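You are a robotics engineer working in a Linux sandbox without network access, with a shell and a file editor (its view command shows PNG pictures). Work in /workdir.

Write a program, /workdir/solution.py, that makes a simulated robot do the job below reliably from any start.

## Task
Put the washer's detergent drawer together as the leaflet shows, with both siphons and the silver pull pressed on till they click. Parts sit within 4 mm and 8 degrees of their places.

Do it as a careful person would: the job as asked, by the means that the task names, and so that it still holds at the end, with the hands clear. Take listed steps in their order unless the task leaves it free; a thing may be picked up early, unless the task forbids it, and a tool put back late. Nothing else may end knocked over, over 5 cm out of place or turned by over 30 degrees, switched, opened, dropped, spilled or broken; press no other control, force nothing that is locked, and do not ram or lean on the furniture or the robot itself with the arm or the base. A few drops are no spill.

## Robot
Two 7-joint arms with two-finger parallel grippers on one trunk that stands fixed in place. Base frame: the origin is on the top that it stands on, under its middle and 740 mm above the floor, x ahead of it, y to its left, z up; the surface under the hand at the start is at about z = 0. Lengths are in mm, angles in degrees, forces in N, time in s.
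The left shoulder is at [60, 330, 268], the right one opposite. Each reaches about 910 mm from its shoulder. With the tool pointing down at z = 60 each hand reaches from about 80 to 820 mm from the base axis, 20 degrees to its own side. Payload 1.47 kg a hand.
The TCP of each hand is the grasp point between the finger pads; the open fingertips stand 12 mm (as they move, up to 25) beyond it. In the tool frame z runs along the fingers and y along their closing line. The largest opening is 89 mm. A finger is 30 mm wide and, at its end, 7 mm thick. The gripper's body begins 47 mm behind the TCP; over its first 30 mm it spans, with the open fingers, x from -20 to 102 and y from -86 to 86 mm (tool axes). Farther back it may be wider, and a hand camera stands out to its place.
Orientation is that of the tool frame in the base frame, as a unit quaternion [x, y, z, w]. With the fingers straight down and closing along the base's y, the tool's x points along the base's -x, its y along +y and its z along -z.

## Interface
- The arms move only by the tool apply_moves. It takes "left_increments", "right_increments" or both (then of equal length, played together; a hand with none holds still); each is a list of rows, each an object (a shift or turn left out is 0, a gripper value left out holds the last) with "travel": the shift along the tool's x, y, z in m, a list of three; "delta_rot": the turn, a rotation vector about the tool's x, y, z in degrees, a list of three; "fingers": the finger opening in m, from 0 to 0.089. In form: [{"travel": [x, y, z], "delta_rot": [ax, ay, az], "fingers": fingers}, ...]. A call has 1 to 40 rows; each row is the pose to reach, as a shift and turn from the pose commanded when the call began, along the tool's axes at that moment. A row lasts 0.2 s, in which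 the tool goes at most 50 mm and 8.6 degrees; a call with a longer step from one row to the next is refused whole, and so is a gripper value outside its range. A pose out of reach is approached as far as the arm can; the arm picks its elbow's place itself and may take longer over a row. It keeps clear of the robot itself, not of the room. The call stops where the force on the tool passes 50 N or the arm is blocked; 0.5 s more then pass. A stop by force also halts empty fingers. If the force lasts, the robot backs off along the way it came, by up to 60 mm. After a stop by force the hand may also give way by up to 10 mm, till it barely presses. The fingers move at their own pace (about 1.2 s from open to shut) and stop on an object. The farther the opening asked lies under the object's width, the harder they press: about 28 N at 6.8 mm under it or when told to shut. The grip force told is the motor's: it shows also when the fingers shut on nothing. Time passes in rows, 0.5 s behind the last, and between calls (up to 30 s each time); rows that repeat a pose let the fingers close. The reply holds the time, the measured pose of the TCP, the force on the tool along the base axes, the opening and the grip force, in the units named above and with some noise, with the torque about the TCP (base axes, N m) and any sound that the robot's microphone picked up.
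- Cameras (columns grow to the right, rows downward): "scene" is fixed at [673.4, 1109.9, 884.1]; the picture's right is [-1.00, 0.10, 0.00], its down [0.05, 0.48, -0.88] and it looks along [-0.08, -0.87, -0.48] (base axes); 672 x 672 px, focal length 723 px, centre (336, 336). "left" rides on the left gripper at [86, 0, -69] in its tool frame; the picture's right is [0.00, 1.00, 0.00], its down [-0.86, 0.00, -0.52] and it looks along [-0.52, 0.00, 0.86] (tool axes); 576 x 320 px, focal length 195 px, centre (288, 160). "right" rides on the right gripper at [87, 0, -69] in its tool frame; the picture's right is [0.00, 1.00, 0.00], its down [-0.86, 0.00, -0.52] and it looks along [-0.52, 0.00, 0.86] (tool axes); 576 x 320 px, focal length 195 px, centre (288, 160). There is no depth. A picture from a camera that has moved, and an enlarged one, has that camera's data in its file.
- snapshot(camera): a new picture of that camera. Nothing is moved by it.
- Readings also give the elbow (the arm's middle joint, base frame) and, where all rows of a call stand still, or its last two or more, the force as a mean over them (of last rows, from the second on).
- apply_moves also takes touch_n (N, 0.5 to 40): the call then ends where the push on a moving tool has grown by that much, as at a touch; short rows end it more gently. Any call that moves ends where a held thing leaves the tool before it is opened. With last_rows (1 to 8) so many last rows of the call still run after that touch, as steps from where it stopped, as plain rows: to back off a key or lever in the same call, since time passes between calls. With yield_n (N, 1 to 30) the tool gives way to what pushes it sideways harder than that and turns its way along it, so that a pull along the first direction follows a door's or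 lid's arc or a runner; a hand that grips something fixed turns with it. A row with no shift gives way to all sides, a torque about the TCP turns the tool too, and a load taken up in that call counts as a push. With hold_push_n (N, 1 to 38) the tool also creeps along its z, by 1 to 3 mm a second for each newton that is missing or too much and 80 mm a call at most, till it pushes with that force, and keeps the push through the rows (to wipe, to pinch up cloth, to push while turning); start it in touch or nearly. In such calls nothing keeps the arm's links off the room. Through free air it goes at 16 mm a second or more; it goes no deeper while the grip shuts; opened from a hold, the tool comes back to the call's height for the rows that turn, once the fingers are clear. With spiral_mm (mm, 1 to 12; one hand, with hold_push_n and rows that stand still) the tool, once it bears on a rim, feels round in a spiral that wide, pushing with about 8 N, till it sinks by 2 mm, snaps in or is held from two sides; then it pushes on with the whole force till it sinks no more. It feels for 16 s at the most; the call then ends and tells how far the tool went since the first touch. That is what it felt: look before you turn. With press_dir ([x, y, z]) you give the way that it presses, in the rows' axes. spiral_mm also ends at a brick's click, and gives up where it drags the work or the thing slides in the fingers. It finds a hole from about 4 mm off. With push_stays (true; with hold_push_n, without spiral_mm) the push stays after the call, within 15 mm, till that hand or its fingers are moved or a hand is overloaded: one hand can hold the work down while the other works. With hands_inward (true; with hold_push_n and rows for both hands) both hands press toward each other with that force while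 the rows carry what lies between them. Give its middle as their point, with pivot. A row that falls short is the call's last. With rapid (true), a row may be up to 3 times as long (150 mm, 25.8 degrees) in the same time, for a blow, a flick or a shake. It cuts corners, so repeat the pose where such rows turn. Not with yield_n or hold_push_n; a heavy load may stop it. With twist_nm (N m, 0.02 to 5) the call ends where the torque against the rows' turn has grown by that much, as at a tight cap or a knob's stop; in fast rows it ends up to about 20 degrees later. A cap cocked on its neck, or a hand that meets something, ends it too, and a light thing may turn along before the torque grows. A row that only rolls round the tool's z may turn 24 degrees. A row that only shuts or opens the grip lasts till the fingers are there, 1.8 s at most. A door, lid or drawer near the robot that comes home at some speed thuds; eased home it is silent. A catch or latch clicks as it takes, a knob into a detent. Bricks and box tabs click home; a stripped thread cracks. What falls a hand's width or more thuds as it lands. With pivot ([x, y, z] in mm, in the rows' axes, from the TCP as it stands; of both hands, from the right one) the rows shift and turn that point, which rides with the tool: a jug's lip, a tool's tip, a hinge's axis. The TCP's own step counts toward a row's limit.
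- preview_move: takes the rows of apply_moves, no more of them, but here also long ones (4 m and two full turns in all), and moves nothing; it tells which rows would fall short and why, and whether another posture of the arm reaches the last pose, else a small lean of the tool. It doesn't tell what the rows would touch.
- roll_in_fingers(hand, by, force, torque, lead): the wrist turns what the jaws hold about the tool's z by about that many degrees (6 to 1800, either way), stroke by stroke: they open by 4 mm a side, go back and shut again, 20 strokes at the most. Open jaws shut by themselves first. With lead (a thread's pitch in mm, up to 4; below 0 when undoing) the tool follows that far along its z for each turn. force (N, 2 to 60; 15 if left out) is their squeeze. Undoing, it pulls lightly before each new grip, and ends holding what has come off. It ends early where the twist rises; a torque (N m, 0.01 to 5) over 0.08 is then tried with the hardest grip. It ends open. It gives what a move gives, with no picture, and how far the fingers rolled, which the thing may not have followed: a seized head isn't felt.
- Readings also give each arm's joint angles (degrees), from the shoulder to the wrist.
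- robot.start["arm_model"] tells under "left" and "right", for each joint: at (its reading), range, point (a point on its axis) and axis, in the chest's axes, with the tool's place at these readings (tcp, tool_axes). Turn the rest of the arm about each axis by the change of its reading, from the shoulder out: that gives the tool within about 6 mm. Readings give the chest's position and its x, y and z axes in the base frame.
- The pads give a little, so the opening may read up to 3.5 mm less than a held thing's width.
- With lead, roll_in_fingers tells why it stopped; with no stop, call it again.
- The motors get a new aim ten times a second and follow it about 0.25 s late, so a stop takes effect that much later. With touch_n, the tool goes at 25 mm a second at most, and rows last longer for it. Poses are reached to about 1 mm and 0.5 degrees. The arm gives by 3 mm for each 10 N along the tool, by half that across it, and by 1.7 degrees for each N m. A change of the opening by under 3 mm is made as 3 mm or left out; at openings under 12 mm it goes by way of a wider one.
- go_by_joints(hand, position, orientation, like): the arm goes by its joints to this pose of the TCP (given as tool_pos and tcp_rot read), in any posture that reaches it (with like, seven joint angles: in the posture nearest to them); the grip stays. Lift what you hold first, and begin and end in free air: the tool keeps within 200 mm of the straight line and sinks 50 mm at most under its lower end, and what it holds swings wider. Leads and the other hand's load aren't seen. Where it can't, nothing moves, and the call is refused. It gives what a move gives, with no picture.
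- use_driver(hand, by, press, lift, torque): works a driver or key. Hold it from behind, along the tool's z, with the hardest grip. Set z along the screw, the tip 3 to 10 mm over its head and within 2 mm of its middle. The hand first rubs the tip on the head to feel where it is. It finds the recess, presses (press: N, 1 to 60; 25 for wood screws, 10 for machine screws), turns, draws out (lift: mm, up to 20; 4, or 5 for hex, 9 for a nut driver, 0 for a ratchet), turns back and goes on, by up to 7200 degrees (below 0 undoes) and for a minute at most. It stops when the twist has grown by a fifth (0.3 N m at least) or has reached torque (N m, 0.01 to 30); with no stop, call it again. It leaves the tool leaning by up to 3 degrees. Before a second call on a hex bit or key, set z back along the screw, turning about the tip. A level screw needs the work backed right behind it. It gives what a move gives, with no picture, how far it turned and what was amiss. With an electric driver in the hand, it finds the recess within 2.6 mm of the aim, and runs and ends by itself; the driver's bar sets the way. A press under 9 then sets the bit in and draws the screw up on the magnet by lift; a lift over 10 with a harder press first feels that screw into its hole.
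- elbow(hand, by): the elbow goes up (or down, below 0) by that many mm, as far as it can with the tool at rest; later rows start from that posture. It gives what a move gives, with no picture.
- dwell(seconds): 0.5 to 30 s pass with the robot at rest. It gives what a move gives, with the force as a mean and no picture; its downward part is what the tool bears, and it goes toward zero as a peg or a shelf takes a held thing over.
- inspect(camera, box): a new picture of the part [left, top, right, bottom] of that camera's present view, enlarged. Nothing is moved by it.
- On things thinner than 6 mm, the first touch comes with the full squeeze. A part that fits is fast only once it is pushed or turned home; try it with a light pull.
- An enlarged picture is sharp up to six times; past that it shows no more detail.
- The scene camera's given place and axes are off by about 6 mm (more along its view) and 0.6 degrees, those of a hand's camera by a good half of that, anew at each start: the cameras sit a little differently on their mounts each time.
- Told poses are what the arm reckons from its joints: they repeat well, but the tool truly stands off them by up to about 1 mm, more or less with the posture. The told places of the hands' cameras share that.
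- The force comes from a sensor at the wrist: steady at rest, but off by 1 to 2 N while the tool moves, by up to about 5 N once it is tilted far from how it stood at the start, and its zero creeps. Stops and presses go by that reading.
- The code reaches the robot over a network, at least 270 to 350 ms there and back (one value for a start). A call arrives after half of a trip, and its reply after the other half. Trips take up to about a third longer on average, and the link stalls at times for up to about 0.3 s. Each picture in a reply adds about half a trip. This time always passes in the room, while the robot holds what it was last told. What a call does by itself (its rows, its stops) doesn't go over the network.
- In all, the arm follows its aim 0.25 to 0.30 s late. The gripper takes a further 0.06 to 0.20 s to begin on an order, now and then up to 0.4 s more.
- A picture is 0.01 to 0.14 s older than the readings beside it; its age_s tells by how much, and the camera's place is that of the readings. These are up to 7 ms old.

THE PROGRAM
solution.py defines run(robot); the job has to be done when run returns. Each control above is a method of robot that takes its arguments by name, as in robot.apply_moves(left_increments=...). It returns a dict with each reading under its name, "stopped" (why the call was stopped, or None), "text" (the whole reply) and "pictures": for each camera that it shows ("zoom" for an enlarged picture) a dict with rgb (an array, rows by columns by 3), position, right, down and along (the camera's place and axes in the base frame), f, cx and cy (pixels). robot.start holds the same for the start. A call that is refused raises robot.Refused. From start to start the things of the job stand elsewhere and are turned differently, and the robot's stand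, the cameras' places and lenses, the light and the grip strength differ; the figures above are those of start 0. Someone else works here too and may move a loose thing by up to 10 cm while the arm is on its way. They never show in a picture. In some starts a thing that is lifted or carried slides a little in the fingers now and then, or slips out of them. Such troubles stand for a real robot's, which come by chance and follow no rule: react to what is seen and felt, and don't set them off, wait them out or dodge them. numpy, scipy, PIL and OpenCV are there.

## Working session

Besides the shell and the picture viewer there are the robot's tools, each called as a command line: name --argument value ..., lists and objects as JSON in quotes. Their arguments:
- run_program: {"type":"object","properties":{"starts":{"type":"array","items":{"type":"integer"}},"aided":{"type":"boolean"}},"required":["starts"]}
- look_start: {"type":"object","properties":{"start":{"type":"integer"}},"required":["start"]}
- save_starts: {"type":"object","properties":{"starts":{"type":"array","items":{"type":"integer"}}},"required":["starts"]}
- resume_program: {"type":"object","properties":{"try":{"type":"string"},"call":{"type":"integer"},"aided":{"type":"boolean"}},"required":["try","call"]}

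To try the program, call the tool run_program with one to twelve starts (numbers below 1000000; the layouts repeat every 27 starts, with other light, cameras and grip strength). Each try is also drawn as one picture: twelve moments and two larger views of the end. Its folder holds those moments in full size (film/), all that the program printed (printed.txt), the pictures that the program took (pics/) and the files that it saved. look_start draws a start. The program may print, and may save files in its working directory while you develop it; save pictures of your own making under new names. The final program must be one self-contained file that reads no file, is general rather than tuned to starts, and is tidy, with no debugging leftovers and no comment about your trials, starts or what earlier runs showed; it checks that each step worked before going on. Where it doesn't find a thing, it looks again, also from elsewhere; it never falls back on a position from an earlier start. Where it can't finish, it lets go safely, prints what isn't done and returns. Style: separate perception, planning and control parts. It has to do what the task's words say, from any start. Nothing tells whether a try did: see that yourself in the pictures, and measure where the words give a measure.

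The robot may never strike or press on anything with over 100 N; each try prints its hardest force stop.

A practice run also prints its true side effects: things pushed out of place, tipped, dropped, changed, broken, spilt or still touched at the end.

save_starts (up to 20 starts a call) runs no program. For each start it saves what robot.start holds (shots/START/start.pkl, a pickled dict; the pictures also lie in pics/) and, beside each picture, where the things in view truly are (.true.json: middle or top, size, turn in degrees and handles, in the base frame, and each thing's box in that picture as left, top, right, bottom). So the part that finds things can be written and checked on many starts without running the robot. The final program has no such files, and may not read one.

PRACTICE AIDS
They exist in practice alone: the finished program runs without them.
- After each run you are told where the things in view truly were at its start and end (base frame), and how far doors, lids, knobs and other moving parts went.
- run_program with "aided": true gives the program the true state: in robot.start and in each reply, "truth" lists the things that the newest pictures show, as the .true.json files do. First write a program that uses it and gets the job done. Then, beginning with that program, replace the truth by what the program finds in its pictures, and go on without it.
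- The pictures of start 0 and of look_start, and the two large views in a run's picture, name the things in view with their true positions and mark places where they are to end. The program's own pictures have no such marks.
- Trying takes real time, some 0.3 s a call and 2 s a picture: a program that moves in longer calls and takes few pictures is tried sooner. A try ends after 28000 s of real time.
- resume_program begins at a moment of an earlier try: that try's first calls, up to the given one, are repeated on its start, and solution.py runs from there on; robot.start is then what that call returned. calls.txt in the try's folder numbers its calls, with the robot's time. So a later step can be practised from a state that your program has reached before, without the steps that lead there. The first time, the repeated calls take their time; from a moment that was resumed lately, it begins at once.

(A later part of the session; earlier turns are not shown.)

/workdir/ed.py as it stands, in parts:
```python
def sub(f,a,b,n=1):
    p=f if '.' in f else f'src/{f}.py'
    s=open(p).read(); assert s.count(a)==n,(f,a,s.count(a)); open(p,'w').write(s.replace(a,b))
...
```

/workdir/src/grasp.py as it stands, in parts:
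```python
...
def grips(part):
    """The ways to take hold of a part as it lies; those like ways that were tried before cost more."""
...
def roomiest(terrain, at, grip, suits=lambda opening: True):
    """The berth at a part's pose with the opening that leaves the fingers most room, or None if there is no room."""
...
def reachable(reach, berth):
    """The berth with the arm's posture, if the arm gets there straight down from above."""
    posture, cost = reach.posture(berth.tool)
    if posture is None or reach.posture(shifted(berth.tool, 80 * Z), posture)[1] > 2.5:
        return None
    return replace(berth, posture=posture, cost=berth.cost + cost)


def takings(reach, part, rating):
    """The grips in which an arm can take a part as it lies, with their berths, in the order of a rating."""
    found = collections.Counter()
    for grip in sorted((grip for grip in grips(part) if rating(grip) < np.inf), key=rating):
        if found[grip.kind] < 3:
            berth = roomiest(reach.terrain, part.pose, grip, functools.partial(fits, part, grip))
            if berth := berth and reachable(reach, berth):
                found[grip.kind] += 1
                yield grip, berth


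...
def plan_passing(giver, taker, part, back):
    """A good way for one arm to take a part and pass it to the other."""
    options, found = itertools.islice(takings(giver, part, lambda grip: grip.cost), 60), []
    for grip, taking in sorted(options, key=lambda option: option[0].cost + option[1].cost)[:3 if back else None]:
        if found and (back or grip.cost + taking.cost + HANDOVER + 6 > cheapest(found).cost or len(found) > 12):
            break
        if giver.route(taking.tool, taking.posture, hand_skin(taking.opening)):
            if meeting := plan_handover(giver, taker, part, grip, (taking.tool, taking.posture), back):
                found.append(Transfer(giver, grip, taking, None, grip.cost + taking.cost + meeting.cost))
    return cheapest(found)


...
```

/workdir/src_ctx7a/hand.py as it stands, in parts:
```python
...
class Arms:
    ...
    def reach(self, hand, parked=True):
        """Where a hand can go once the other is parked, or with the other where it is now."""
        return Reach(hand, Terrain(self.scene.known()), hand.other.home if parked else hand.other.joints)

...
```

```bash
cd /workdir && cat src/hand.py src/look.py
```

```text
# ======================================================================================================================
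# Control
# ======================================================================================================================
class Setback(Exception):
    """A step didn't work out."""


class Hand:
    """One arm with its gripper and camera."""

    def __init__(self, robot, name):
        self.robot, self.name = robot, name
        self.arm = Arm(robot.start["arm_model"][name], np.array(robot.start["chest position"]))
        self.mount, self.white = np.eye(4), np.float32([0.02, -0.07])
        self.other = self.part = self.grip = None
        self.snaps = 0
        self._note(robot.start)
        self.home = self.joints
        self.lens = View(robot.start["pictures"][name], self)

    def _note(self, reply):
        self.tool = pose(reply[f"{self.name}_tool_pos"], Rotation.from_quat(reply[f"{self.name}_tcp_rot"]).as_matrix())
        self.joints = np.array(reply[f"{self.name}_joint angles"])
        self.width = reply[f"{self.name}_width"]
        self.force = np.array(reply[f"{self.name}_wrist_force"])
        self.snaps += any(sound in str(reply.get("heard")) for sound in ("snap", "click"))
        if self.part:
            self.part.pose = self.tool @ inverse(self.grip.hold)
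        return reply

    def bear(self, part, grip):
        """Notes what the fingers hold, and how."""
        self.part, self.grip = part, grip
        part.held, part.pose = True, self.tool @ inverse(grip.hold)

    def forget_load(self):
        if self.part:
            self.part.held, self.part, self.grip = False, None, None

    def pinches(self, width):
        """Whether the shut fingers stand as far apart as something of this width keeps them."""
        return max(width - 4.5, 1.2) < self.width < width + 1.5

    def skin(self, opening=None):
        """Points on the hand and its load, in the tool frame; of empty fingers also at another opening."""
        if self.part:
            return loaded_skin(self.part, self.grip)
        return np.vstack([hand_skin(round(width)) for width in {self.width, opening or self.width}])

    def picture(self, target=None, radius=None):
        """A picture of all that the camera sees, or one enlarged to a radius around a target."""
        lens = self.lens
        if target is not None:
            target = apply(lens.tool @ inverse(self.tool), target)
            half = np.clip(radius / lens.grain(target) / lens.size[1], 1 / 12, 1 / 2) * lens.size
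            middle = np.clip(lens.project(target), half, lens.size - half)
        if target is None or half[1] > 0.45 * lens.size[1]:
            reply = self.robot.snapshot(camera=self.name)
        else:
            reply = self.robot.inspect(camera=self.name, box=np.r_[middle - half, middle + half].round().astype(int).tolist())
        return View(next(iter(reply["pictures"].values())), self)

    def run(self, twists, opening=None, **options):
        """Plays rows, each a shift and turn from the present pose, along the base's axes."""
        rows = []
        for twist in twists:
            travel, spin = np.reshape(twist, (2, 3)) @ self.tool[:3, :3]
            rows.append({"travel": (travel / 1000).tolist(), "delta_rot": spin.tolist()})
            if opening is not None:
                rows[-1]["fingers"] = float(np.clip(opening, 0, FULL_OPENING)) / 1000
        return self._note(self.robot.apply_moves(**{f"{self.name}_increments": rows}, **options))

    def slide(self, goal, step=20.0, **options):
        """Goes to a pose in a straight line, by rows of about this length; tells why it was stopped, if it was."""
        twist = twist_between(self.tool, goal)
        count = int(np.clip(np.ceil(max(np.linalg.norm(twist[:3]) / step, np.linalg.norm(twist[3:]) / 5)), 1, 40))
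        return self.run([twist * (k + 1) / count for k in range(count)], **options)["stopped"]

    def rise(self, by, step=15.0, **options):
        return self.slide(shifted(self.tool, by * Z), step, **options)

    def settle(self, goal, spots, tolerance):
        """Comes down on a pose till the spots that ride with the tool are right; tiny moves alone would stick."""
        for _ in range(6):
            miss = apply(goal, spots) - apply(self.tool, spots)
            if np.abs(miss * (1, 1, 0.3)).max() < tolerance:
                break
            twist = twist_between(self.tool, goal)
            if np.linalg.norm(twist[:3]) > 25 or np.linalg.norm(twist[3:]) > 6:
                reason = self.slide(shifted(goal, 8 * Z), 5, touch_n=6)
            else:
                reason = self.run([twist + np.r_[0, 0, height, 0, 0, 0] for height in (8, 8, 5, 2, 0)], touch_n=10)["stopped"]
            if reason:
                raise Setback(f"the approach was {reason}")
        log("settled", _, np.abs(miss).max(axis=0))  # dev

    def set_fingers(self, opening):
        self.run([np.zeros(6)] * 2, opening)

    def swing(self, posture, splits=3):
        """Goes to a posture by the joints; a leg of the way that is refused is made in halves."""
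        for stop in self.arm.stops(self.joints, posture):
            tool = self.arm.forward(stop)[0]
            try:
                reply = self.robot.go_by_joints(hand=self.name, position=tool[:3, 3].tolist(), like=stop.tolist(),
                                                orientation=Rotation.from_matrix(tool[:3, :3]).as_quat().tolist())
            except self.robot.Refused as refusal:
                log("refused", refusal, self.joints, stop)  # dev
                if not splits:
                    raise Setback("the arm finds no way there") from refusal
                self.swing((self.joints + stop) / 2, splits - 1)
                self.swing(stop, splits - 1)
                continue
            if self._note(reply)["stopped"]:
                raise Setback(f"the swing was {reply['stopped']}")
            if np.abs(self.joints - stop).max() > 15: log("off posture", self.joints, stop)  # dev


class Arms:
    """Moves the hands through free air, one at a time."""

    def __init__(self, robot, scene):
        self.scene = scene
        self.hands = left, right = Hand(robot, "left"), Hand(robot, "right")
        left.other, right.other = right, left

    def loaded(self):
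        return next((hand for hand in self.hands if hand.part), None)

    def nearest(self, point):
        return min(self.hands, key=lambda hand: np.linalg.norm(hand.arm.shoulder - point))

    def reach(self, hand, parked=True):
        """Where a hand can go once the other is parked, or with the other where it is now."""
        return Reach(hand, Terrain(self.scene.known()), hand.other.home if parked else hand.other.joints)

    def reaches(self, first, part):
        """Where either hand can go for a part."""
        terrain = Terrain(self.scene.known(part))
        return [Reach(hand, terrain, hand.other.home) for hand in (first, first.other)]

    def clear_the_way(self):
        """Lifts both hands over everything and takes them to their sides, from where they overlook the table."""
        for hand in self.hands:
            hand.rise(max(0, 350 - hand.tool[2, 3]), 40, opening=NARROW)
        for hand in self.hands:
            self.choose_home(hand)
        for hand in self.hands:
            hand.swing(hand.home)

    def choose_home(self, hand):
        """Finds where to park a hand: as far out as its shoulder is free to turn."""
        reach, side, options = self.reach(hand), np.sign(hand.arm.shoulder[1]), []
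        for y in range(480, 200, -40):
            tool = pose((320, side * y, 360), tool_down(-side * 115))
            posture, cost = reach.posture(tool)
            if posture is not None:
                options.append((cost - y / 120 + 20 * (not reach.route(tool, posture, hand.skin())), posture))
        hand.home = min(options, key=lambda option: option[0], default=(0, hand.home))[1]

    def park(self, hand):
        if np.abs(hand.joints - hand.home).max() > 15:
            reach = self.reach(hand, parked=False)
            if not reach.route(hand.arm.forward(hand.home)[0], hand.home, hand.skin()):
                self.choose_home(hand)
            self._travel(reach, hand.arm.forward(hand.home)[0], hand.home, hand.skin())

    def go_over(self, reach, tool, posture, opening=None):
        """Takes a hand over the things to a pose, or to above it; empty fingers take on the opening there."""
        hand = reach.hand
        self.park(hand.other)
        self._travel(reach, tool, posture, hand.skin(opening))
        if opening is not None and not hand.part and abs(opening - hand.width) > 2:
            hand.set_fingers(opening)
        if hand.tool[2, 3] > tool[2, 3] + 110:
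            hand.slide(shifted(tool, 90 * Z), 30)

    def go(self, reach, tool, posture, opening=None):
        self.go_over(reach, tool, posture, opening)
        if reach.hand.tool[2, 3] > tool[2, 3] + 3 and reach.hand.slide(tool, 5, touch_n=6):
            raise Setback("something is in the way")

    def go_beside(self, hand, berth):
        """Takes an empty hand to a berth in the air beside the other, which stays where it is."""
        self._travel(self.reach(hand, parked=False), berth.tool, berth.posture, hand.skin(berth.opening))
        if reason := hand.slide(berth.tool, opening=berth.opening):
            raise Setback(f"the approach was {reason}")

    @staticmethod
    def _travel(reach, tool, posture, skin):
        hand = reach.hand
        for _ in range(4):
            route = reach.route(tool, posture, skin)
            if route and route[0][2, 3] < hand.tool[2, 3] + 3:
                for stop in route[1]:
                    hand.swing(stop)
                return
            if reason := hand.slide(shifted(route[0], Z) if route else shifted(hand.tool, 40 * Z), 20):
                raise Setback(f"the lift was {reason}")
        raise Setback("the arm finds no way there")


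class Lookout:
    """Takes the cameras where they show the things, and keeps the scene up to date."""

    def __init__(self, arms, scene):
        self.arms, self.scene = arms, scene

    def overview(self, aside=0):
        """Pictures of the whole table from high above."""
        views = []
        for hand, side in zip(self.arms.hands, (1, -1)):
            reach = self.arms.reach(hand)
            for x, y, z, pitch in ((430, 150, 480, -12), (620, 130, 450, -15), (630, 380, 440, -30)):
                tool = pose((x - aside, side * (y + aside), z), tool_down(180, pitch) @ CAMERA[:3, :3]) @ inverse(CAMERA)
                if self._go_to_any(reach, [(tool, reach.posture(tool)[0])]):
                    views.append(hand.picture())
        return views

    def _go_to_any(self, reach, stations):
        """Takes the hand to the first of the stations that it gets to."""
        for tool, posture in itertools.islice(stations, 3):
            if posture is not None and reach.route(tool, posture, reach.hand.skin(NARROW)):
                self.arms.go(reach, tool, posture, NARROW)
                return True
        return False

    def circle(self, hand, thing, distance, count, variety=-0.1):
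        """Takes a hand round a thing, and yields at each place from which its camera shows it."""
        reach, others, earlier = self.arms.reach(hand), self.scene.known(thing), []
        top = apply(thing.pose, thing.shape.skin)
        top = top[top[:, 2] >= np.median(top[:, 2])][::max(1, len(top) // 60)]

        def hiding(eye):
            hidden = [t.shape.pierced(apply(inverse(t.pose), eye), apply(inverse(t.pose), top + 2 * Z)) for t in others]
            return np.any(hidden, axis=0).mean() > 0.35

        for _ in range(count):
            if self._go_to_any(reach, plan_view(reach, thing.middle, distance, earlier, hand.skin(NARROW), hiding, variety)):
                earlier.append(hand.tool @ CAMERA)
                yield

    def around(self, thing, distance, count=3):
        """Wide pictures of a thing from several sides."""
        hand = self.arms.nearest(thing.middle)
        return [hand.picture() for _ in self.circle(hand, thing, distance, count)]

    def find(self, thing, views, centre=TABLE_MIDDLE, radius=550, enough=0.3):
        """Searches pictures for a thing and notes it if they bear it out well enough."""
        floors = (4, 40) if isinstance(thing, Part) and radius < 200 else (4,) if isinstance(thing, Part) else (0,)
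        hints = [] if thing.pose is None else [thing.pose]
        at, share = search(thing, views, centre, radius, self.scene.known(thing), floors, hints) if views else (None, 0)
        log("find", thing.name, radius, share, [round(r[0], 2) for r in DEBUG[:4]], truth(thing, at))  # dev
        if share > enough:
            self.scene.put(thing, at)
        return share

    def calibrate(self, hand):
        """Learns from the shell how the hand's camera sits and what white looks like in it."""
        shell = self.scene.shell
        for distance in (260, 290, 240):
            wide, close = [], []
            for _ in self.circle(hand, shell, distance, 4, 0.3):
                wide.append(hand.picture())
                if np.linalg.norm(wide[-1].camera[:3, 3] - shell.middle) > 300:
                    close.append(hand.picture(shell.middle, shell.shape.radius))
            at = fit(shell.shape, shell.pose, wide + close, FLAT, (6, 6, 4, 4, 2.5, 2.5, 1.5, 1, 0.7, 0.5, 0.4), hands=[hand])
            shares = [support(shell.shape, at, [view])[0] for view in wide]
            log("calibrate", hand.name, shares, twist_between(np.eye(4), hand.mount), truth(shell, at))  # dev
            if len(wide) > 2 and min(shares) > 0.32 and np.mean(shares) > 0.4:
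                self.scene.put(shell, at)
                whites = [view.chroma()[view.silhouette(shell.shape.solids, at, 0) & view.clear] for view in wide]
                hand.white = np.median(np.vstack(whites), axis=0)
                return wide
            hand.mount = np.eye(4)
            self.find(shell, self.around(shell, 330, 2), shell.middle, 200)
        raise Setback(f"the {hand.name} camera doesn't show the shell well")

    def survey(self):
        """Finds everything on the table."""
        scene, overview = self.scene, []
        for aside in (0, 70):
            overview += self.overview(aside)
            shares = {thing: self.find(thing, overview, enough=0.15) for thing in (*scene.boards, scene.shell, scene.leaflet)}
            if min(shares.values()) > 0.3:
                break
        for thing in shares:
            if thing.pose is None:
                raise Setback(f"the {thing.name} isn't to be seen")
        for hand in self.arms.hands:
            self.arms.choose_home(hand)
        views = []
        for hand in reversed(self.arms.hands):
            views += self.calibrate(hand)
            for board in scene.boards:
                if hand is self.arms.nearest(board.middle):
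                    views += self.around(board, 270)
        self._tell_boards_apart(views)
        self.find(scene.leaflet, overview, scene.leaflet.middle, 30)
        self.recheck(views, (*scene.boards, scene.leaflet))
        plainest_first = sorted(scene.parts, key=lambda part: (part.colour in COLOURLESS, part.colour != "white"))
        doubtful = [part for part in plainest_first
                    if self.find(part, views, part.board.middle, 240) < 0.5 and self.find(part, views, *self.workplace()) < 0.55]
        for part in doubtful:
            self.locate(part)

    def workplace(self):
        """The places around which a part is most likely to lie, and how far around them."""
        return [thing.middle for thing in (*self.scene.boards, self.scene.shell)], 280

    def _tell_boards_apart(self, views):
        boards, others = self.scene.boards, self.scene.known(*self.scene.boards)
        places = [board.middle for board in boards]
        ways = [[search(board, views, place, 40, others, (0,)) for board, place in zip(boards, order)]
                for order in (places, places[::-1])]
        log("boards", [[share for _, share in way] for way in ways])  # dev
        for board, (at, _) in zip(boards, max(ways, key=lambda way: sum(share for _, share in way))):
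            board.pose = at

    def locate(self, thing):
        """Looks closely at a thing; where it isn't, looks around that place and then farther and farther."""
        scene, loose, last, wide = self.scene, isinstance(thing, Part), thing.pose, []
        for attempt in range(4):
            if attempt == 1 and wide:
                self.find(thing, wide + self.around(thing, 280, 2), thing.middle, 170)
            elif attempt or last is None:
                views = [view for place in (*scene.boards, scene.shell) for view in self.around(place, 220 + 40 * attempt)]
                if loose and attempt < 3:
                    self.find(thing, views, *self.workplace())
                else:
                    self.find(thing, views + (self.overview() if attempt > 2 else []))
            if thing.pose is not None:
                hand = self.arms.nearest(thing.middle)
                if self.examine(hand, thing, attempt):
                    return [hand.picture(), hand.other.picture()]
                scene.put(thing, last)
                wide = [hand.picture()]
        raise Setback(f"the {thing.name} isn't to be seen")

    def examine(self, hand, thing, failures):
        """Whether enlarged pictures from several sides show a thing near where it is thought to be."""
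        stations = self.circle(hand, thing, max(190, 2.2 * thing.shape.radius), 6)
        close = [hand.picture(thing.middle, thing.shape.radius + 24) for _ in itertools.islice(stations, 3)]
        if not isinstance(thing, Part):
            return self.find(thing, close, thing.middle, 130) > 0.42
        if self.find(thing, close, thing.middle, 38) < (0.6 if failures == 0 or thing.colour == "dark" else 0.52):
            return False
        while thing.mark and (thing.tried or thing.mark == "hooks" or thing.pose[2, 2] < 0.9):
            thing.pose, sure = right_way_round(thing, thing.pose, close, self.scene.known(thing))
            more = [] if sure else [hand.picture(thing.middle, thing.shape.radius + 8) for _ in itertools.islice(stations, 1)]
            if not more:
                break
            close += more
        return True

    def recheck(self, views, things):
        """Follows those of the things that the pictures no longer show in their places."""
        for thing in things:
            share, count = support(thing.shape, thing.pose, views, self.scene.known(thing), 1.5)
            log("recheck" if count <= 40 or share >= 0.33 else "MOVED", thing.name, share, count, truth(thing, thing.pose))  # dev
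            if count > 40 and share < 0.33:
                if isinstance(thing, Part):
                    self.find(thing, views, thing.middle, 130, 0.55)
                else:
                    self.locate(thing)

    def glance(self, hand, thing, target, radius, play):
        """A thing's pose as one picture from where the hand is corrects it, or None if it isn't there."""
        at, share = refit(thing.shape, thing.pose, hand.picture(target, radius), play, self.scene.known(thing))
        log("glance", thing.name, share, twist_between(thing.pose, at), truth(thing, at))  # dev
        return at if share > 0.42 else None

    def confirm(self, hand, part):
        """Makes sure that a part still lies under the hand that has come for it."""
        at = self.glance(hand, part, part.middle, part.shape.radius + 8, (1.2, 1.2, 0.7, 0.7, 0.7, 1))
        if at is None:
            raise Setback("it is no longer there")
        part.pose = at

    def follow(self, hand, base, target):
        """Corrects the pose of the shell, and of a base that is fitted to it, by one picture; tells if they are there."""
        shell, view = self.scene.shell, hand.picture(target, 105)
        steps = (shell, (3, 3, 0.4, 0.1, 0.1, 0.7), 6, 0.35), (base, (1, 1, 0.4, 0.1, 0.1, 0.5), 2, 0.3)
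        for thing, play, reach, enough in steps[:1 + (base is not shell)]:
            at, share = refit(thing.shape, thing.pose, view, play, self.scene.known(thing), reach=reach)
            log("follow", thing.name, share, twist_between(thing.pose, at), truth(thing, at))  # dev
            if share < enough:
                return False
            self.scene.put(thing, at)
        return True

    def held(self, hand):
        """Where the tool is in the frame of the part that it holds."""
        part, grip = hand.part, hand.grip
        hold, share = fit_held(part, hand.picture(part.middle, part.shape.radius + 4), grip.hold, self.scene.known())
        log("held", share, hand.width, twist_between(inverse(grip.hold) @ pose(part.shape.middle), inverse(hold) @ pose(part.shape.middle)), truth(part, hand.tool @ inverse(hold)))  # dev
        if not hand.pinches(grip.width):
            raise Setback("it is no longer in the fingers")
        distance, by = gap(hold, grip.hold)
        if share > 0.3 and (distance > 2 or by > 4):
            hand.bear(part, replace(grip, hold=hold))
        return hold if share > 0.3 else grip.hold
```

```bash
cd /workdir && cat src/parts.py; cat t26.py | head -40
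```

```text
# ======================================================================================================================
# The things of the job
# ======================================================================================================================
SIDES = (-1, 1)
BOARD_TOP = 8
TABLE_MIDDLE = np.array([450, 0, 0])


def _both(low, high):
    return (low, high), (-low, -high)


def _tube(outer, inner, zs, bevel):
    """The four walls of a rectangular tube, given by its outer and inner half sizes."""
    return ([Box((-outer[0], outer[0]), ys, zs, bevel) for ys in _both(inner[1], outer[1])]
            + [Box(xs, (-inner[1], inner[1]), zs, bevel) for xs in _both(inner[0], outer[0])])


def _shell():
    """Its frame: x across the lanes, y from the front wall to the posts, z up from its underside."""
    solids = _tube((85, 115), (82, 112), (0, 40), 0.3) + [Box((-82, 82), (-112, 112), (0, 4))]
    solids += [Box((x, x + 3), (-112, 112), (3, 40)) for x in (-18, 35)]
    for y, walls in ((70, (-82, -22)), (2, (-82, -22)), (-25, (38, 78))):
        solids += [Box((x, x + 4), (y + s * 2.6, y + s * 5.6), (3, 38), 0.5) for x in walls for s in SIDES]
    solids += [Box((-15, 35), (y - 1.5, y + 1.5), (27, 40), 0.5) for y in (-102.8, -13.2)]
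    solids += [Box((x, x + 4), (-101.3, -14.7), (3, 33)) for x in (-15, 31)]
    solids += [Box((-70, -30), (y - 1.5, y + 1.5), (3, 12), 0.5) for y in (-85.3, -30.7)]
    for x, y, r in ((10, 78, 5), (60, 55, 7)):
        solids += [Rod(x, y, r, (8, 35), 1.5), Rod(x, y, r + 3.5, (3, 8))]
    return Shape(solids + [Box((3, 17), (23, 27), (3, 32), 0.8)], pale=True)


def _board(half_width, rails):
    """A wooden board with rails, each given as middle, half length, half thickness and top."""
    return Shape([Box((-half_width, half_width), (-130, 130), (0, BOARD_TOP))]
                 + [Box((x - a, x + a), (y - b, y + b), (BOARD_TOP, top)) for x, y, a, b, top in rails], 6.0)


def _leaflet():
    sheet = Box((-210, 210), (0, 3), (0, 301), at=pose((0, -98, 4), turn(X, -30)))
    return Shape([sheet, Box((-210, 210), (-95, 96), (0, 2))], 8.0)


def _siphon(radius):
    return Shape([Rod(0, 0, radius, (0, 38), 0.2), Rod(0, 0, radius + 1.8, (38, 48), 1.2)], 2.0)


def _flap(half_width):
    return Shape([Box((-half_width, half_width), (-1.9, 1.9), (0, 53.6), 0.8)], 2.5)


def _sieve():
    frame = [Box(xs, (-1.9, 1.9), (0, 53.6), 0.6) for xs in _both(24, 31)]
    frame += [Box((-25, 25), (-1.9, 1.9), zs, 0.6) for zs in ((0, 4.5), (38, 53.6))]
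    return Shape(frame + [Box((-25, 25), (-0.5, 0.5), (4, 39))], 2.5)


def _catch():
    return Shape(_tube((10.6, 5.75), (7.6, 2.75), (0, 36), 0.3) + [Box((-13, 13), (-8, 8), (36, 48), 1.4)], 2.0)


def _cup():
    return Shape(_tube((30.5, 25), (27.5, 22), (4, 48), (1, 1, 4.3)) + [Box((-30.5, 30.5), (-25, 25), (0, 9), 4.3)])


def _cover():
    return Shape([Box((-24.3, 24.3), (-42.5, 42.5), (0, 4)), Box((-3, 3), (-16, 16), (4, 22), 1.0)], 2.5)


def _panel():
    """Its back face lies in y = 0, with the hooks behind it."""
    solids = [Box((-95, 95), (-14, 0), (0, 58), 1.0)]
    solids += [Box(xs, (-14, 0), (55, 70), 1.0) for xs in _both(50.2, 95)]
    for xs in _both(61, 81):
        solids += [Box(xs, (0, 7.7), (40, 45), 0.5), Box(xs, (4.2, 7.7), (20, 41), 0.5)]
    return Shape(solids, pale=True)


def _pull():
    """A channel that opens downward, with its lip toward -y."""
    legs = [Box((-49, 49), ys, (0, 12)) for ys in _both(7.8, 10.8)]
    return Shape(legs + [Box((-49, 49), (-10.8, 10.8), (10, 22), 1.5), Box((-40, 40), (-20.8, -9), (17, 22), 1.5)], 2.5)


@dataclass(eq=False)
class Pinch:
    """Two opposite faces to hold a part by: a spot midway between them, their normal and their distance."""
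    spot: tuple
    axis: np.ndarray
    width: float
    cost: float = 0.0
    depths: tuple = (2, 4, 6)  # how far the fingertips may go past the spot


@dataclass(eq=False)
class Thing:
    name: str
    shape: Shape
    colour: str
    rests: tuple = (np.eye(3),)  # the ways that it can lie, the handiest first
    twins: int = 1  # it looks the same at so many turns about its z
    pose: np.ndarray = None

    @property
    def middle(self):
        return apply(self.pose, self.shape.middle)

    def eased(self, at):
        """The rotation of a pose, eased into the nearest way that the thing can lie."""
        spins = np.linspace(0, 360, self.twins if self.twins < 3 else 120, endpoint=False)
        ups = [at[:3, :3] @ turn(Z, spin) @ rest[2] for rest in self.rests for spin in spins]
        up = max(ups, key=lambda v: v[2])
        return turn(unit(cross(up, Z)), angle(up, Z)) @ at[:3, :3]


@dataclass(eq=False)
class Part(Thing):
    pinches: list = field(default_factory=list)
    board: Thing = None  # on or near which it is laid out
    base: Thing = None  # what it is fitted to
    seat: tuple = (0, 0, 0)  # in the frame of its base
    lead_in: float = 0.0  # how far over its seat it begins to engage
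    guided: float = 12.0  # how far over its seat it can no longer miss it
    stand_off: tuple = (0, 0, 0)  # where it passes beside its seat on the way down to there
    crown: tuple = None  # where to press it, if not on the middle of its top
    clicks: bool = False
    mark: str = None  # the detail that tells which way round it is, where its outline doesn't
    tried: list = field(default_factory=list)  # the tool poses at which it was to be taken so far
    held: bool = False
    stuck: bool = False
    clicked: bool = False
    fitted: bool = False

    def misfit(self, at=None):
        """How far it is, or would be at a pose, from its seat: aside, above, and in its turn."""
        local = inverse(self.base.pose) @ (self.pose if at is None else at)
        x, y, z = apply(local, self.shape.middle) - self.shape.middle - self.seat
        spins = [0, 180][:self.twins] if self.twins < 3 else [yaw_of(local)]
        return np.hypot(x, y), z, min(gap(local, pose(rot=turn(Z, spin)))[1] for spin in spins)

    def seated(self):
        aside, above, by = self.misfit()
        return aside < 2.5 and abs(above) < 2.8 and by < 5

    def engaged(self, at=None):
        aside, above, by = self.misfit(at)
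        return aside < 4 and -4 < above < max(self.lead_in - 2, 6) and by < 10


def drawer():
    """The shell, the things that stand around it, and the parts in the order of the leaflet."""
    up, lying, over = np.eye(3), turn(X, 90), turn(X, 180)

    def siphon(colour, radius, seat):
        pinches = [Pinch((0, 0, 42), X, 2 * radius + 3.6, 0, (3, 5, 7))]
        pinches += [Pinch((0, 0, z), X, 2 * radius, 2, (3, 5, 7)) for z in (21, 9)] + [Pinch((0, 0, 24), Z, 48, 6)]
        return Part(f"{colour} siphon", _siphon(radius), colour, (up, turn(X, 87), over), 24,
                    pinches=pinches, seat=seat, lead_in=27, guided=20, clicks=True)

    def flap(name, colour, shape, seat):
        half = shape.high[0]
        pinches = [Pinch((0, 0, 46), Y, 3.8), Pinch((0, 0, 26.8), Z, 53.6, 6, (0, 3, 6))]
        pinches += [Pinch((s * (half - 8), 0, z), Y, 3.8, 4) for s in SIDES for z in (46, 8)]
        pinches += [Pinch((0, 0, z), X, 2 * half, cost, (0, 3, 6)) for z, cost in ((45, 5), (27, 6), (9, 7))]
        return Part(name, shape, colour, (up, lying, turn(Y, 90)), 2, pinches=pinches, seat=seat, lead_in=36,
                    mark="ribs")

    catch_pinches = [Pinch((x, 0, 42), Y, 16, abs(x) / 4) for x in (0, -8, 8)]
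    catch_pinches += [Pinch((0, y, 42), X, 26, 1 + abs(y) / 2) for y in (0, -4, 4)]
    catch_pinches += [Pinch((0, 0, z), axis, width, 5) for z in (20, 8) for axis, width in ((X, 21.2), (Y, 11.5))]
    catch_pinches += [Pinch((x, 0, 24), Z, 48, 7) for x in (0, -6, 6)]
    cup_pinches = [Pinch((0, 0, z), axis, width, cost + 4 * (z < 40)) for z in (40, 12)
                   for axis, width, cost in ((Y, 50, 0), (X, 61, 1))]
    cup_pinches += [Pinch((0, s * 23.5, 41), Y, 3, 3) for s in SIDES] + [Pinch((s * 29, 0, 41), X, 3, 4) for s in SIDES]
    panel_pinches = [Pinch((x, -7, 50), Y, 14, abs(x) / 12) for x in (0, -25, 25)]
    panel_pinches += [Pinch((s * 72.6, -7, 64), X, 44.8, 7, (-4, -2, 0, 3)) for s in SIDES]
    panel_pinches += [Pinch((x, -7, 29), Z, 58, 6 + abs(x) / 12) for x in (0, -25, 25)]
    panel_pinches += [Pinch((s * 72, -7, 35), Z, 70, 12) for s in SIDES]
    pull_pinches = [Pinch((0, -5, 19.5), Y, 31.6, 0, (6, 9, 12)), Pinch((0, -17.5, 19.5), X, 80, 12, (1, 2.5, 4))]
    for x in (0, -36, 36):
        pull_pinches += [Pinch((x, y, 11), Z, 22, cost + abs(x) / 100) for y, cost in ((-6, 1), (7, 3))]
        pull_pinches += [Pinch((x, 0, 5), Y, 21.6, 2 + abs(x) / 100)]
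    parts = [
        siphon("pink", 10.8, (60, 55, 8)),
        siphon("blue", 8.8, (10, 78, 8)),
        Part("release catch", _catch(), "green", (up, turn(X, 87), turn(Y, 86), over), 2, seat=(10, 25, 4), lead_in=28,
             pinches=catch_pinches),
        flap("orange flap", "orange", _flap(21), (60, -25, 4)),
        flap("teal flap", "teal", _flap(31), (-50, 2, 4)),
        flap("dark sieve", "dark", _sieve(), (-50, 70, 4)),
        Part("slotted cover", _cover(), "yellow", (up, turn(Y, 25), turn(Y, 138)), 2, seat=(10, -58, 33),
             lead_in=7, guided=3,
             pinches=[Pinch((0, 0, 16), X, 6), Pinch((0, 0, 13), Y, 32, 4), Pinch((0, 0, 2), X, 48.6, 8),
                      *(Pinch((x, 0, 2), Y, 85, 9) for x in (0, -15, 15))]),
        Part("gel cup", _cup(), "purple", (up, lying, turn(Y, 90), over), 2, seat=(-50, -58, 4), lead_in=36,
             pinches=cup_pinches, mark="rim"),
        Part("front panel", _panel(), "white", (up, lying, turn(X, -90)), seat=(0, -114.9, 1), lead_in=20, stand_off=(0, -3.5, 0),
             crown=(0, -7, 58), pinches=panel_pinches, mark="hooks"),
        Part("silver pull", _pull(), "silver", (up, turn(X, -90), turn(X, 55), over), seat=(0, -7, 48), lead_in=22,
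             guided=6, pinches=pull_pinches, clicks=True)]
    insert_rails = [(-50, -85 + s * 4.5, 15, 2, 22) for s in SIDES] + [(50, y, 25, 3, 16) for y in (50, 100)]
    panel_rails = [(x, -75 + s * 4.5, 20, 2, 22) for x in (-50, 50) for s in SIDES]
    panel_rails += [(0, y, 50, 2.5, 22) for y in (85, 105)]
    around = [Thing("leaflet", _leaflet(), "white"), Thing("insert board", _board(100, insert_rails), "wood"),
              Thing("panel board", _board(105, panel_rails), "wood")]
    shell = Thing("shell", _shell(), "white")
    for part in parts:
        part.board = around[2 if part.colour in ("teal", "dark", "white", "silver") else 1]
        part.base = parts[-2] if part is parts[-1] else shell
    return shell, around, parts


CAMERA = pose((86, 0, -69), np.c_[Y, (-0.857, 0, -0.516), (-0.516, 0, 0.857)])
FULL_OPENING = 89.0
NARROW = 14  # the opening at which the fingers hide least


def fingertip(width):
    """How far the fingertips stand beyond the tool point at this opening."""
    return 24.6 - 55 + np.sqrt(55 ** 2 - (width / 2 - 9.5) ** 2)


def finger_solids(width):
    half, tip, solids = width / 2, fingertip(width), []
    for x, y0, y1, z0, z1 in ((15, 0, 7, 0, 39), (7.5, 6, 12, 9, 40), (13, 2, 17, 39, 54), (13, -4, 45, 54, 82)):
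        solids += [Box((-x, x), ys, (tip - z1, tip - z0)) for ys in _both(half + y0, half + y1)]
    return solids


def finger_links(width):
    """What else of the gripper shows in its own camera."""
    half, tip = width / 2, fingertip(width)
    links = [Box((-11, 11), ys, (max(tip - 70, -50), tip - 45)) for ys in _both(half - 4, half + 36)]
    return links + [Box((10, 31), (-55, 55), (-50, -45))]


@functools.cache
def gripper_shape(width):
    return Shape(finger_solids(width)[:6] + finger_links(width))


def hand_solids(width):
    """The gripper, its camera and the wrist, in the tool frame."""
    return finger_solids(width) + [
        Box((-23, 31), (-55, 55), (-150, -45)), Box((-62, -23), (-21, 21), (-129, -76)),
        Box((69, 116), (-19, 19), (-104, -60)), Box((31, 90), (-15, 15), (-128, -84)), Rod(0, 0, 48, (-260, -140))]


@functools.cache
def hand_shape(width):
    return Shape(hand_solids(width))


@functools.cache
def hand_skin(width, tips_only=False):
    solids = hand_solids(width)
    return np.vstack([solid.skin(4.0 if k < 4 else 10.0) for k, solid in enumerate(solids[:4] if tips_only else solids)])
"""plans for random fallen poses: t26.py run part-index n where(table|shell)"""
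exec(open('off.py').read())
exec(open('dev_tail.py').read().split('def describe')[1].split('class Spy')[0].join(['def describe','']))
def setup(run,idx):
    f=sorted(glob.glob(f'runs/{run}/state_*.pkl'),key=lambda s:int(s.split('_')[-1][:-4])); st=pickle.load(open(f[min(idx,len(f)-1)],'rb'))
    class R: start=st['start']
    for n,p in R.start['pictures'].items(): p['rgb']=np.zeros((320,576,3),np.uint8)
    sc=Scene(); A=Arms(R,sc)
    for t in (sc.leaflet,*sc.boards,sc.shell,*sc.parts): t.pose,t.fitted=st['things'][t.name]
    for p in sc.parts[:idx]: p.pose=p.base.pose@pose(p.seat); p.fitted=True
    for h in A.hands: h.mount,h.white,h.home,h.tool,h.joints,h.width=st['hands'][h.name]; h.joints=h.home; h.tool=h.arm.forward(h.home)[0]
    return sc,A
if __name__=='__main__':
  rng=np.random.default_rng(int(sys.argv[4]) if len(sys.argv)>4 else 0); where=sys.argv[3]
  for idx in map(int,sys.argv[1].split(',')):
    for k in range(int(sys.argv[2])):
        run=rng.choice(['017_start0','017_start13','017_start2','017_start25','017_start20']); sc,A=setup(run,idx); p=sc.parts[idx]
        ter=Terrain(sc.known(p)); rest=p.rests[1+k%(len(p.rests)-1)] if not p.ribbed else p.rests[1]
        for _ in range(20000):
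            s=rng.random(); c=p.middle*s+(1-s)*apply(sc.shell.pose,p.seat)+np.r_[rng.normal(0,45,2),0]; rot=turn(Z,rng.random()*360)@rest
            body=(p.shape.skin-p.shape.middle)@rot.T; h=ter.height(c+body); inside=(np.abs(apply(inverse(sc.shell.pose),c)[:2])<(85,115)).all()
            if h.max()-h.min()<0.6 and h.max()<10 and inside==(where=='shell'): break
        else: continue
        c[2]=h.max()-body[:,2].min(); p.pose=pose(c-rot@p.shape.middle,rot); t0=time.time()
        tr=plan_step(A.reaches(A.nearest(c),p),p,sc.boards)
        print(run[9:],p.name,f'tilt {angle(rot[:,2],Z):.0f}',c.round(),f'{time.time()-t0:.0f}s',tr and describe(tr)+f' skims {tr.grip.skims} goal tilt {angle(tr.leaving.goal.pose[:3,2],Z):.0f}',flush=True)
```

```bash
cd /workdir && cat > /tmp/e.py <<'EOF'
exec(open('ed.py').read())
sub('src/grasp.py','''def takings(reach, part, rating):
    """The grips in which an arm can take a part as it lies, with their berths, in the order of a rating."""
    found = collections.Counter()
    for grip in sorted((grip for grip in grips(part) if rating(grip) < np.inf), key=rating):
        if found[grip.kind] < 3:
            berth = roomiest(reach.terrain, part.pose, grip, functools.partial(fits, part, grip))
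            if berth := berth and reachable(reach, berth):
                found[grip.kind] += 1
                yield grip, berth
''','''def takings(reach, part, rating, per_kind=3, per_pinch=np.inf):
    """The grips in which an arm can take a part as it lies, with their berths, in the order of a rating."""
    found = collections.Counter()
    for grip in sorted((grip for grip in grips(part) if rating(grip) < np.inf), key=rating):
        if found[grip.kind] < per_kind and found[grip.pinch] < per_pinch:
            berth = roomiest(reach.terrain, part.pose, grip, functools.partial(fits, part, grip))
            if berth := berth and reachable(reach, berth):
                found.update((grip.kind, grip.pinch))
                yield grip, berth
''')
sub('src/grasp.py','''    options, found = itertools.islice(takings(giver, part, lambda grip: grip.cost), 60), []
''','''    options, found = takings(giver, part, lambda grip: grip.cost, 2, 12), []
''')
EOF
cat ed.py; python /tmp/e.py; export OMP_NUM_THREADS=1 OPENBLAS_NUM_THREADS=1; ls runs | grep -E '^0(17|18|19|2)' | tr '\n' ' '; (timeout 500 python t47.py src 0 2 > /tmp/a0.txt 2>&1 &) ; timeout 500 python t47.py src 1 2 > /tmp/a1.txt 2>&1; sleep 5; cat /tmp/a0.txt /tmp/a1.txt
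```

```text
def sub(f,a,b,n=1):
    p=f if '.' in f else f'src/{f}.py'
    s=open(p).read(); assert s.count(a)==n,(f,a,s.count(a)); open(p,'w').write(s.replace(a,b))
def between(f,start,end,new):
    p=f if '.' in f else f'src/{f}.py'
    s=open(p).read(); i=s.index(start); j=s.index(end,i) if end else len(s); open(p,'w').write(s[:i]+new+s[j:])
017_start0 017_start13 017_start17 017_start2 017_start20 017_start25 017_start6 017_start9 018_start13 018_start17 018_start19 018_start20 018_start24 018_start6 018_start8 018_start9 019_start10 019_start11 019_start24 019_start4 019_start5 019_start7 020_start24 021_start11 021_start12 021_start14 021_start16 021_start29 021_start33 021_start36 021_start44 021_start46 021_start47  0 l3       
 4 l3       
 6 l6       
 8 lP21(30s)
10 lP21(30s)
12 l4       
14 l4       
17 l3       
20 r3       
25 l3       
 2 lP20(23s)
 5 l3       
 7 l3       
 9 lP19(37s)
11 l3       
13 lP17     
16 l20(33s) 
19 l3       
24 l3       
```

```bash
cd /workdir && export OMP_NUM_THREADS=1 OPENBLAS_NUM_THREADS=1; grep -n -A12 'CHECKPOINT release' runs/021_start16/log.txt | grep -E 'plan|meeting' | cut -c1-220; python t48.py 021_start16:2 019_start4:1; grep -n -A25 'CHECKPOINT blue' runs/019_start4/log.txt | cut -c1-200 | head -40
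```

```text
021_start16:2 release catch [649. 257.   7.] [0.01 1.   0.05]
354 3.098646402359009
0 (0, 0, 42) 26 1.7 1.6 [ 0. -1. -0.] [] 0.9s
2 (0, 0, 42) 26 1.7 1.6 [ 0.   -0.99 -0.13] [] 0.9s
18 (0, 4, 42) 26 3.1 1.6 [ 0. -1. -0.] [] 0.9s
20 (0, 4, 42) 26 3.1 1.6 [ 0.   -0.99 -0.13] [] 0.9s
87 (0, -4, 42) 26 5.1 1.6 [ 0. -1. -0.] [] 0.9s
89 (0, -4, 42) 26 5.1 1.6 [ 0.   -0.99 -0.13] [] 0.9s
129 (0, 0, 20) 21.2 6.3 1.6 [ 0. -1. -0.] [(16, 4.4), (16, 4.4), (16, 5.2), (16, 5.3)] 0.4s
130 (0, 0, 20) 21.2 6.3 2.2 [ 0. -1. -0.] [(16, 4.4), (16, 4.4), (16, 5.2), (16, 5.3)] 0.4s
142 (0, 0, 8) 21.2 6.9 2.0 [ 0. -1. -0.] [(16, 2.1), (16, 2.1), (16, 2.2), (16, 2.3)] 0.2s
143 (0, 0, 8) 21.2 6.9 2.6 [ 0. -1. -0.] [(16, 2.1), (16, 2.1), (16, 2.2), (16, 2.3)] 0.2s
236 (6, 0, 24) 48 9.4 1.5 [ 0.13 -0.99  0.  ] [(16, 7.0), (16, 6.8), (16, 7.9), (16, 7.8)] 0.5s
226 (6, 0, 24) 48 9.1 1.9 [ 0. -1.  0.] [] 0.9s
232 (0, 0, 24) 48 9.4 2.0 [ 0.13 -0.99  0.  ] [] 0.9s
239 (0, 0, 24) 48 9.5 2.1 [ 0.26 -0.97  0.  ] [] 0.9s
234 (-6, 0, 24) 48 9.4 2.8 [ 0.13 -0.99  0.  ] [] 0.9s
240 (-6, 0, 24) 48 9.5 2.9 [ 0.26 -0.97  0.  ] [] 0.9s
019_start4:1 blue siphon [697. 485.   9.] [0.01 1.   0.04]
17 2.1374635696411133
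0 (0, 0, 24) 48 7.5 4.0 [ 0.13 -0.99  0.  ] [] 1.2s
1 (0, 0, 24) 48 8.0 4.4 [ 0.13 -0.99  0.  ] [] 1.2s
82:[124 v48 277s] CHECKPOINT blue siphon real 581s
83-[125 v48 280s] NEAR LEAFLET go_by_joints left 7.10 [ 0.4 48.7 -25.4 64.7 19.8 70.5 -143.8]
84-[132 v51 293s] find blue siphon 38 0.85 [2.57 2.57 2.57 2.57] |T d=[-0.8 1.1 -1.3] tilt 88/87 dyaw -0.9
85-[134 v53 293s] recheck leaflet 0.70 88.50 |T d=[ 1.1 -0.2 -0.6] tilt 0/0 dyaw 0.2
86-[134 v53 293s] recheck insert board 0.52 138.00 |T d=[-0.7 0.7 -0.9] tilt 0/0 dyaw -0.1
87-[134 v53 293s] recheck panel board 0.48 246.50 |T d=[-0.4 -0.5 -1. ] tilt 0/0 dyaw -0.1
88-[134 v53 293s] MOVED shell 0.31 814.00 |T d=[-0.2 1.1 -1.3] tilt 0/0 dyaw 0.2
89-[142 v56 316s] find shell 130 0.79 [2.63 2.63 1.73 1.40] |T d=[-0.2 1. -1.1] tilt 0/0 dyaw 0.3
90-[144 v58 316s] recheck release catch 0.64 126.00 |T d=[ 6.4 9.1 -11.6] tilt 93/0 dyaw -58.6
91-[144 v58 316s] recheck orange flap 0.68 149.00 |T d=[-0.5 1. -1.8] tilt 1/0 dyaw 0.3
92-[144 v58 316s] recheck teal flap 0.60 96.50 |T d=[ 0.2 -0.8 -1.6] tilt 1/0 dyaw -0.3
93-[144 v58 316s] recheck dark sieve 0.43 114.50 |T d=[-1.1 -1.1 -2.1] tilt 0/0 dyaw -0.2
94-[144 v58 316s] MOVED slotted cover 0.25 139.50 |T d=[-0.6 0.7 -0.9] tilt 0/0 dyaw -0.2
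95-[144 v58 316s] find slotted cover 130 0.42 [1.25 1.25 1.24 1.23] |T d=[ -3.8 -32.7 5.7] tilt 11/0 dyaw 7.8
96-[144 v58 316s] MOVED gel cup 0.25 50.50 |T d=[-0.6 0.7 -0.3] tilt 0/0 dyaw 0.2
97-[144 v58 316s] find gel cup 130 0.50 [1.43 1.40 1.38 1.36] |T d=[ -2. -13.1 -1.6] tilt 9/0 dyaw -11.3
98-[144 v58 316s] recheck front panel 0.60 234.00 |T d=[ 0. 0.3 -0.3] tilt 0/0 dyaw 0.3
99-[144 v58 316s] recheck silver pull 0.39 130.50 |T d=[-1.8 -1. -1.7] tilt 2/0 dyaw -1.2
100-[144 v58 316s] plan left to [531. 475. 17.] cost 29.4 grip 0.6 w21 pick tilt 5 camup False open 37 c2.8 | place tilt 5 open 37 drop 0 c3.7
101-[147 v58 338s] NEAR LEAFLET apply_moves left 5.74 [ -1.4 49.6 -14.1 73.8 6.1 58.6 -84. ]
102-[148 v59 338s] glance blue siphon 0.87 [-0.03 0.52 -0.44 -0.59 -0.22 -0.01] |T d=[-0.9 1.6 -1.5] tilt 87/87 dyaw -0.9
103-[148 v59 338s] settled 0 [0.15 0.3 0.24]
104-[149 v59 341s] NEAR LEAFLET apply_moves left 2.70 [ -2.2 51.9 -13.2 74.7 6.8 55.2 -84.2]
105-[149 v59 341s] down [ 0.16 -0.17 0.31 -0.13 0.08 -0.07]
106-[150 v59 343s] shut 20.40 [-0.3 -0.2 -0.3]
107-[152 v60 345s] held 0.88 20.40 [-0.53 -0.22 0.09 -0.01 0.61 -0.1 ] |T d=[-0.8 2.1 -1.6] tilt 87/87 dyaw -1.7
```

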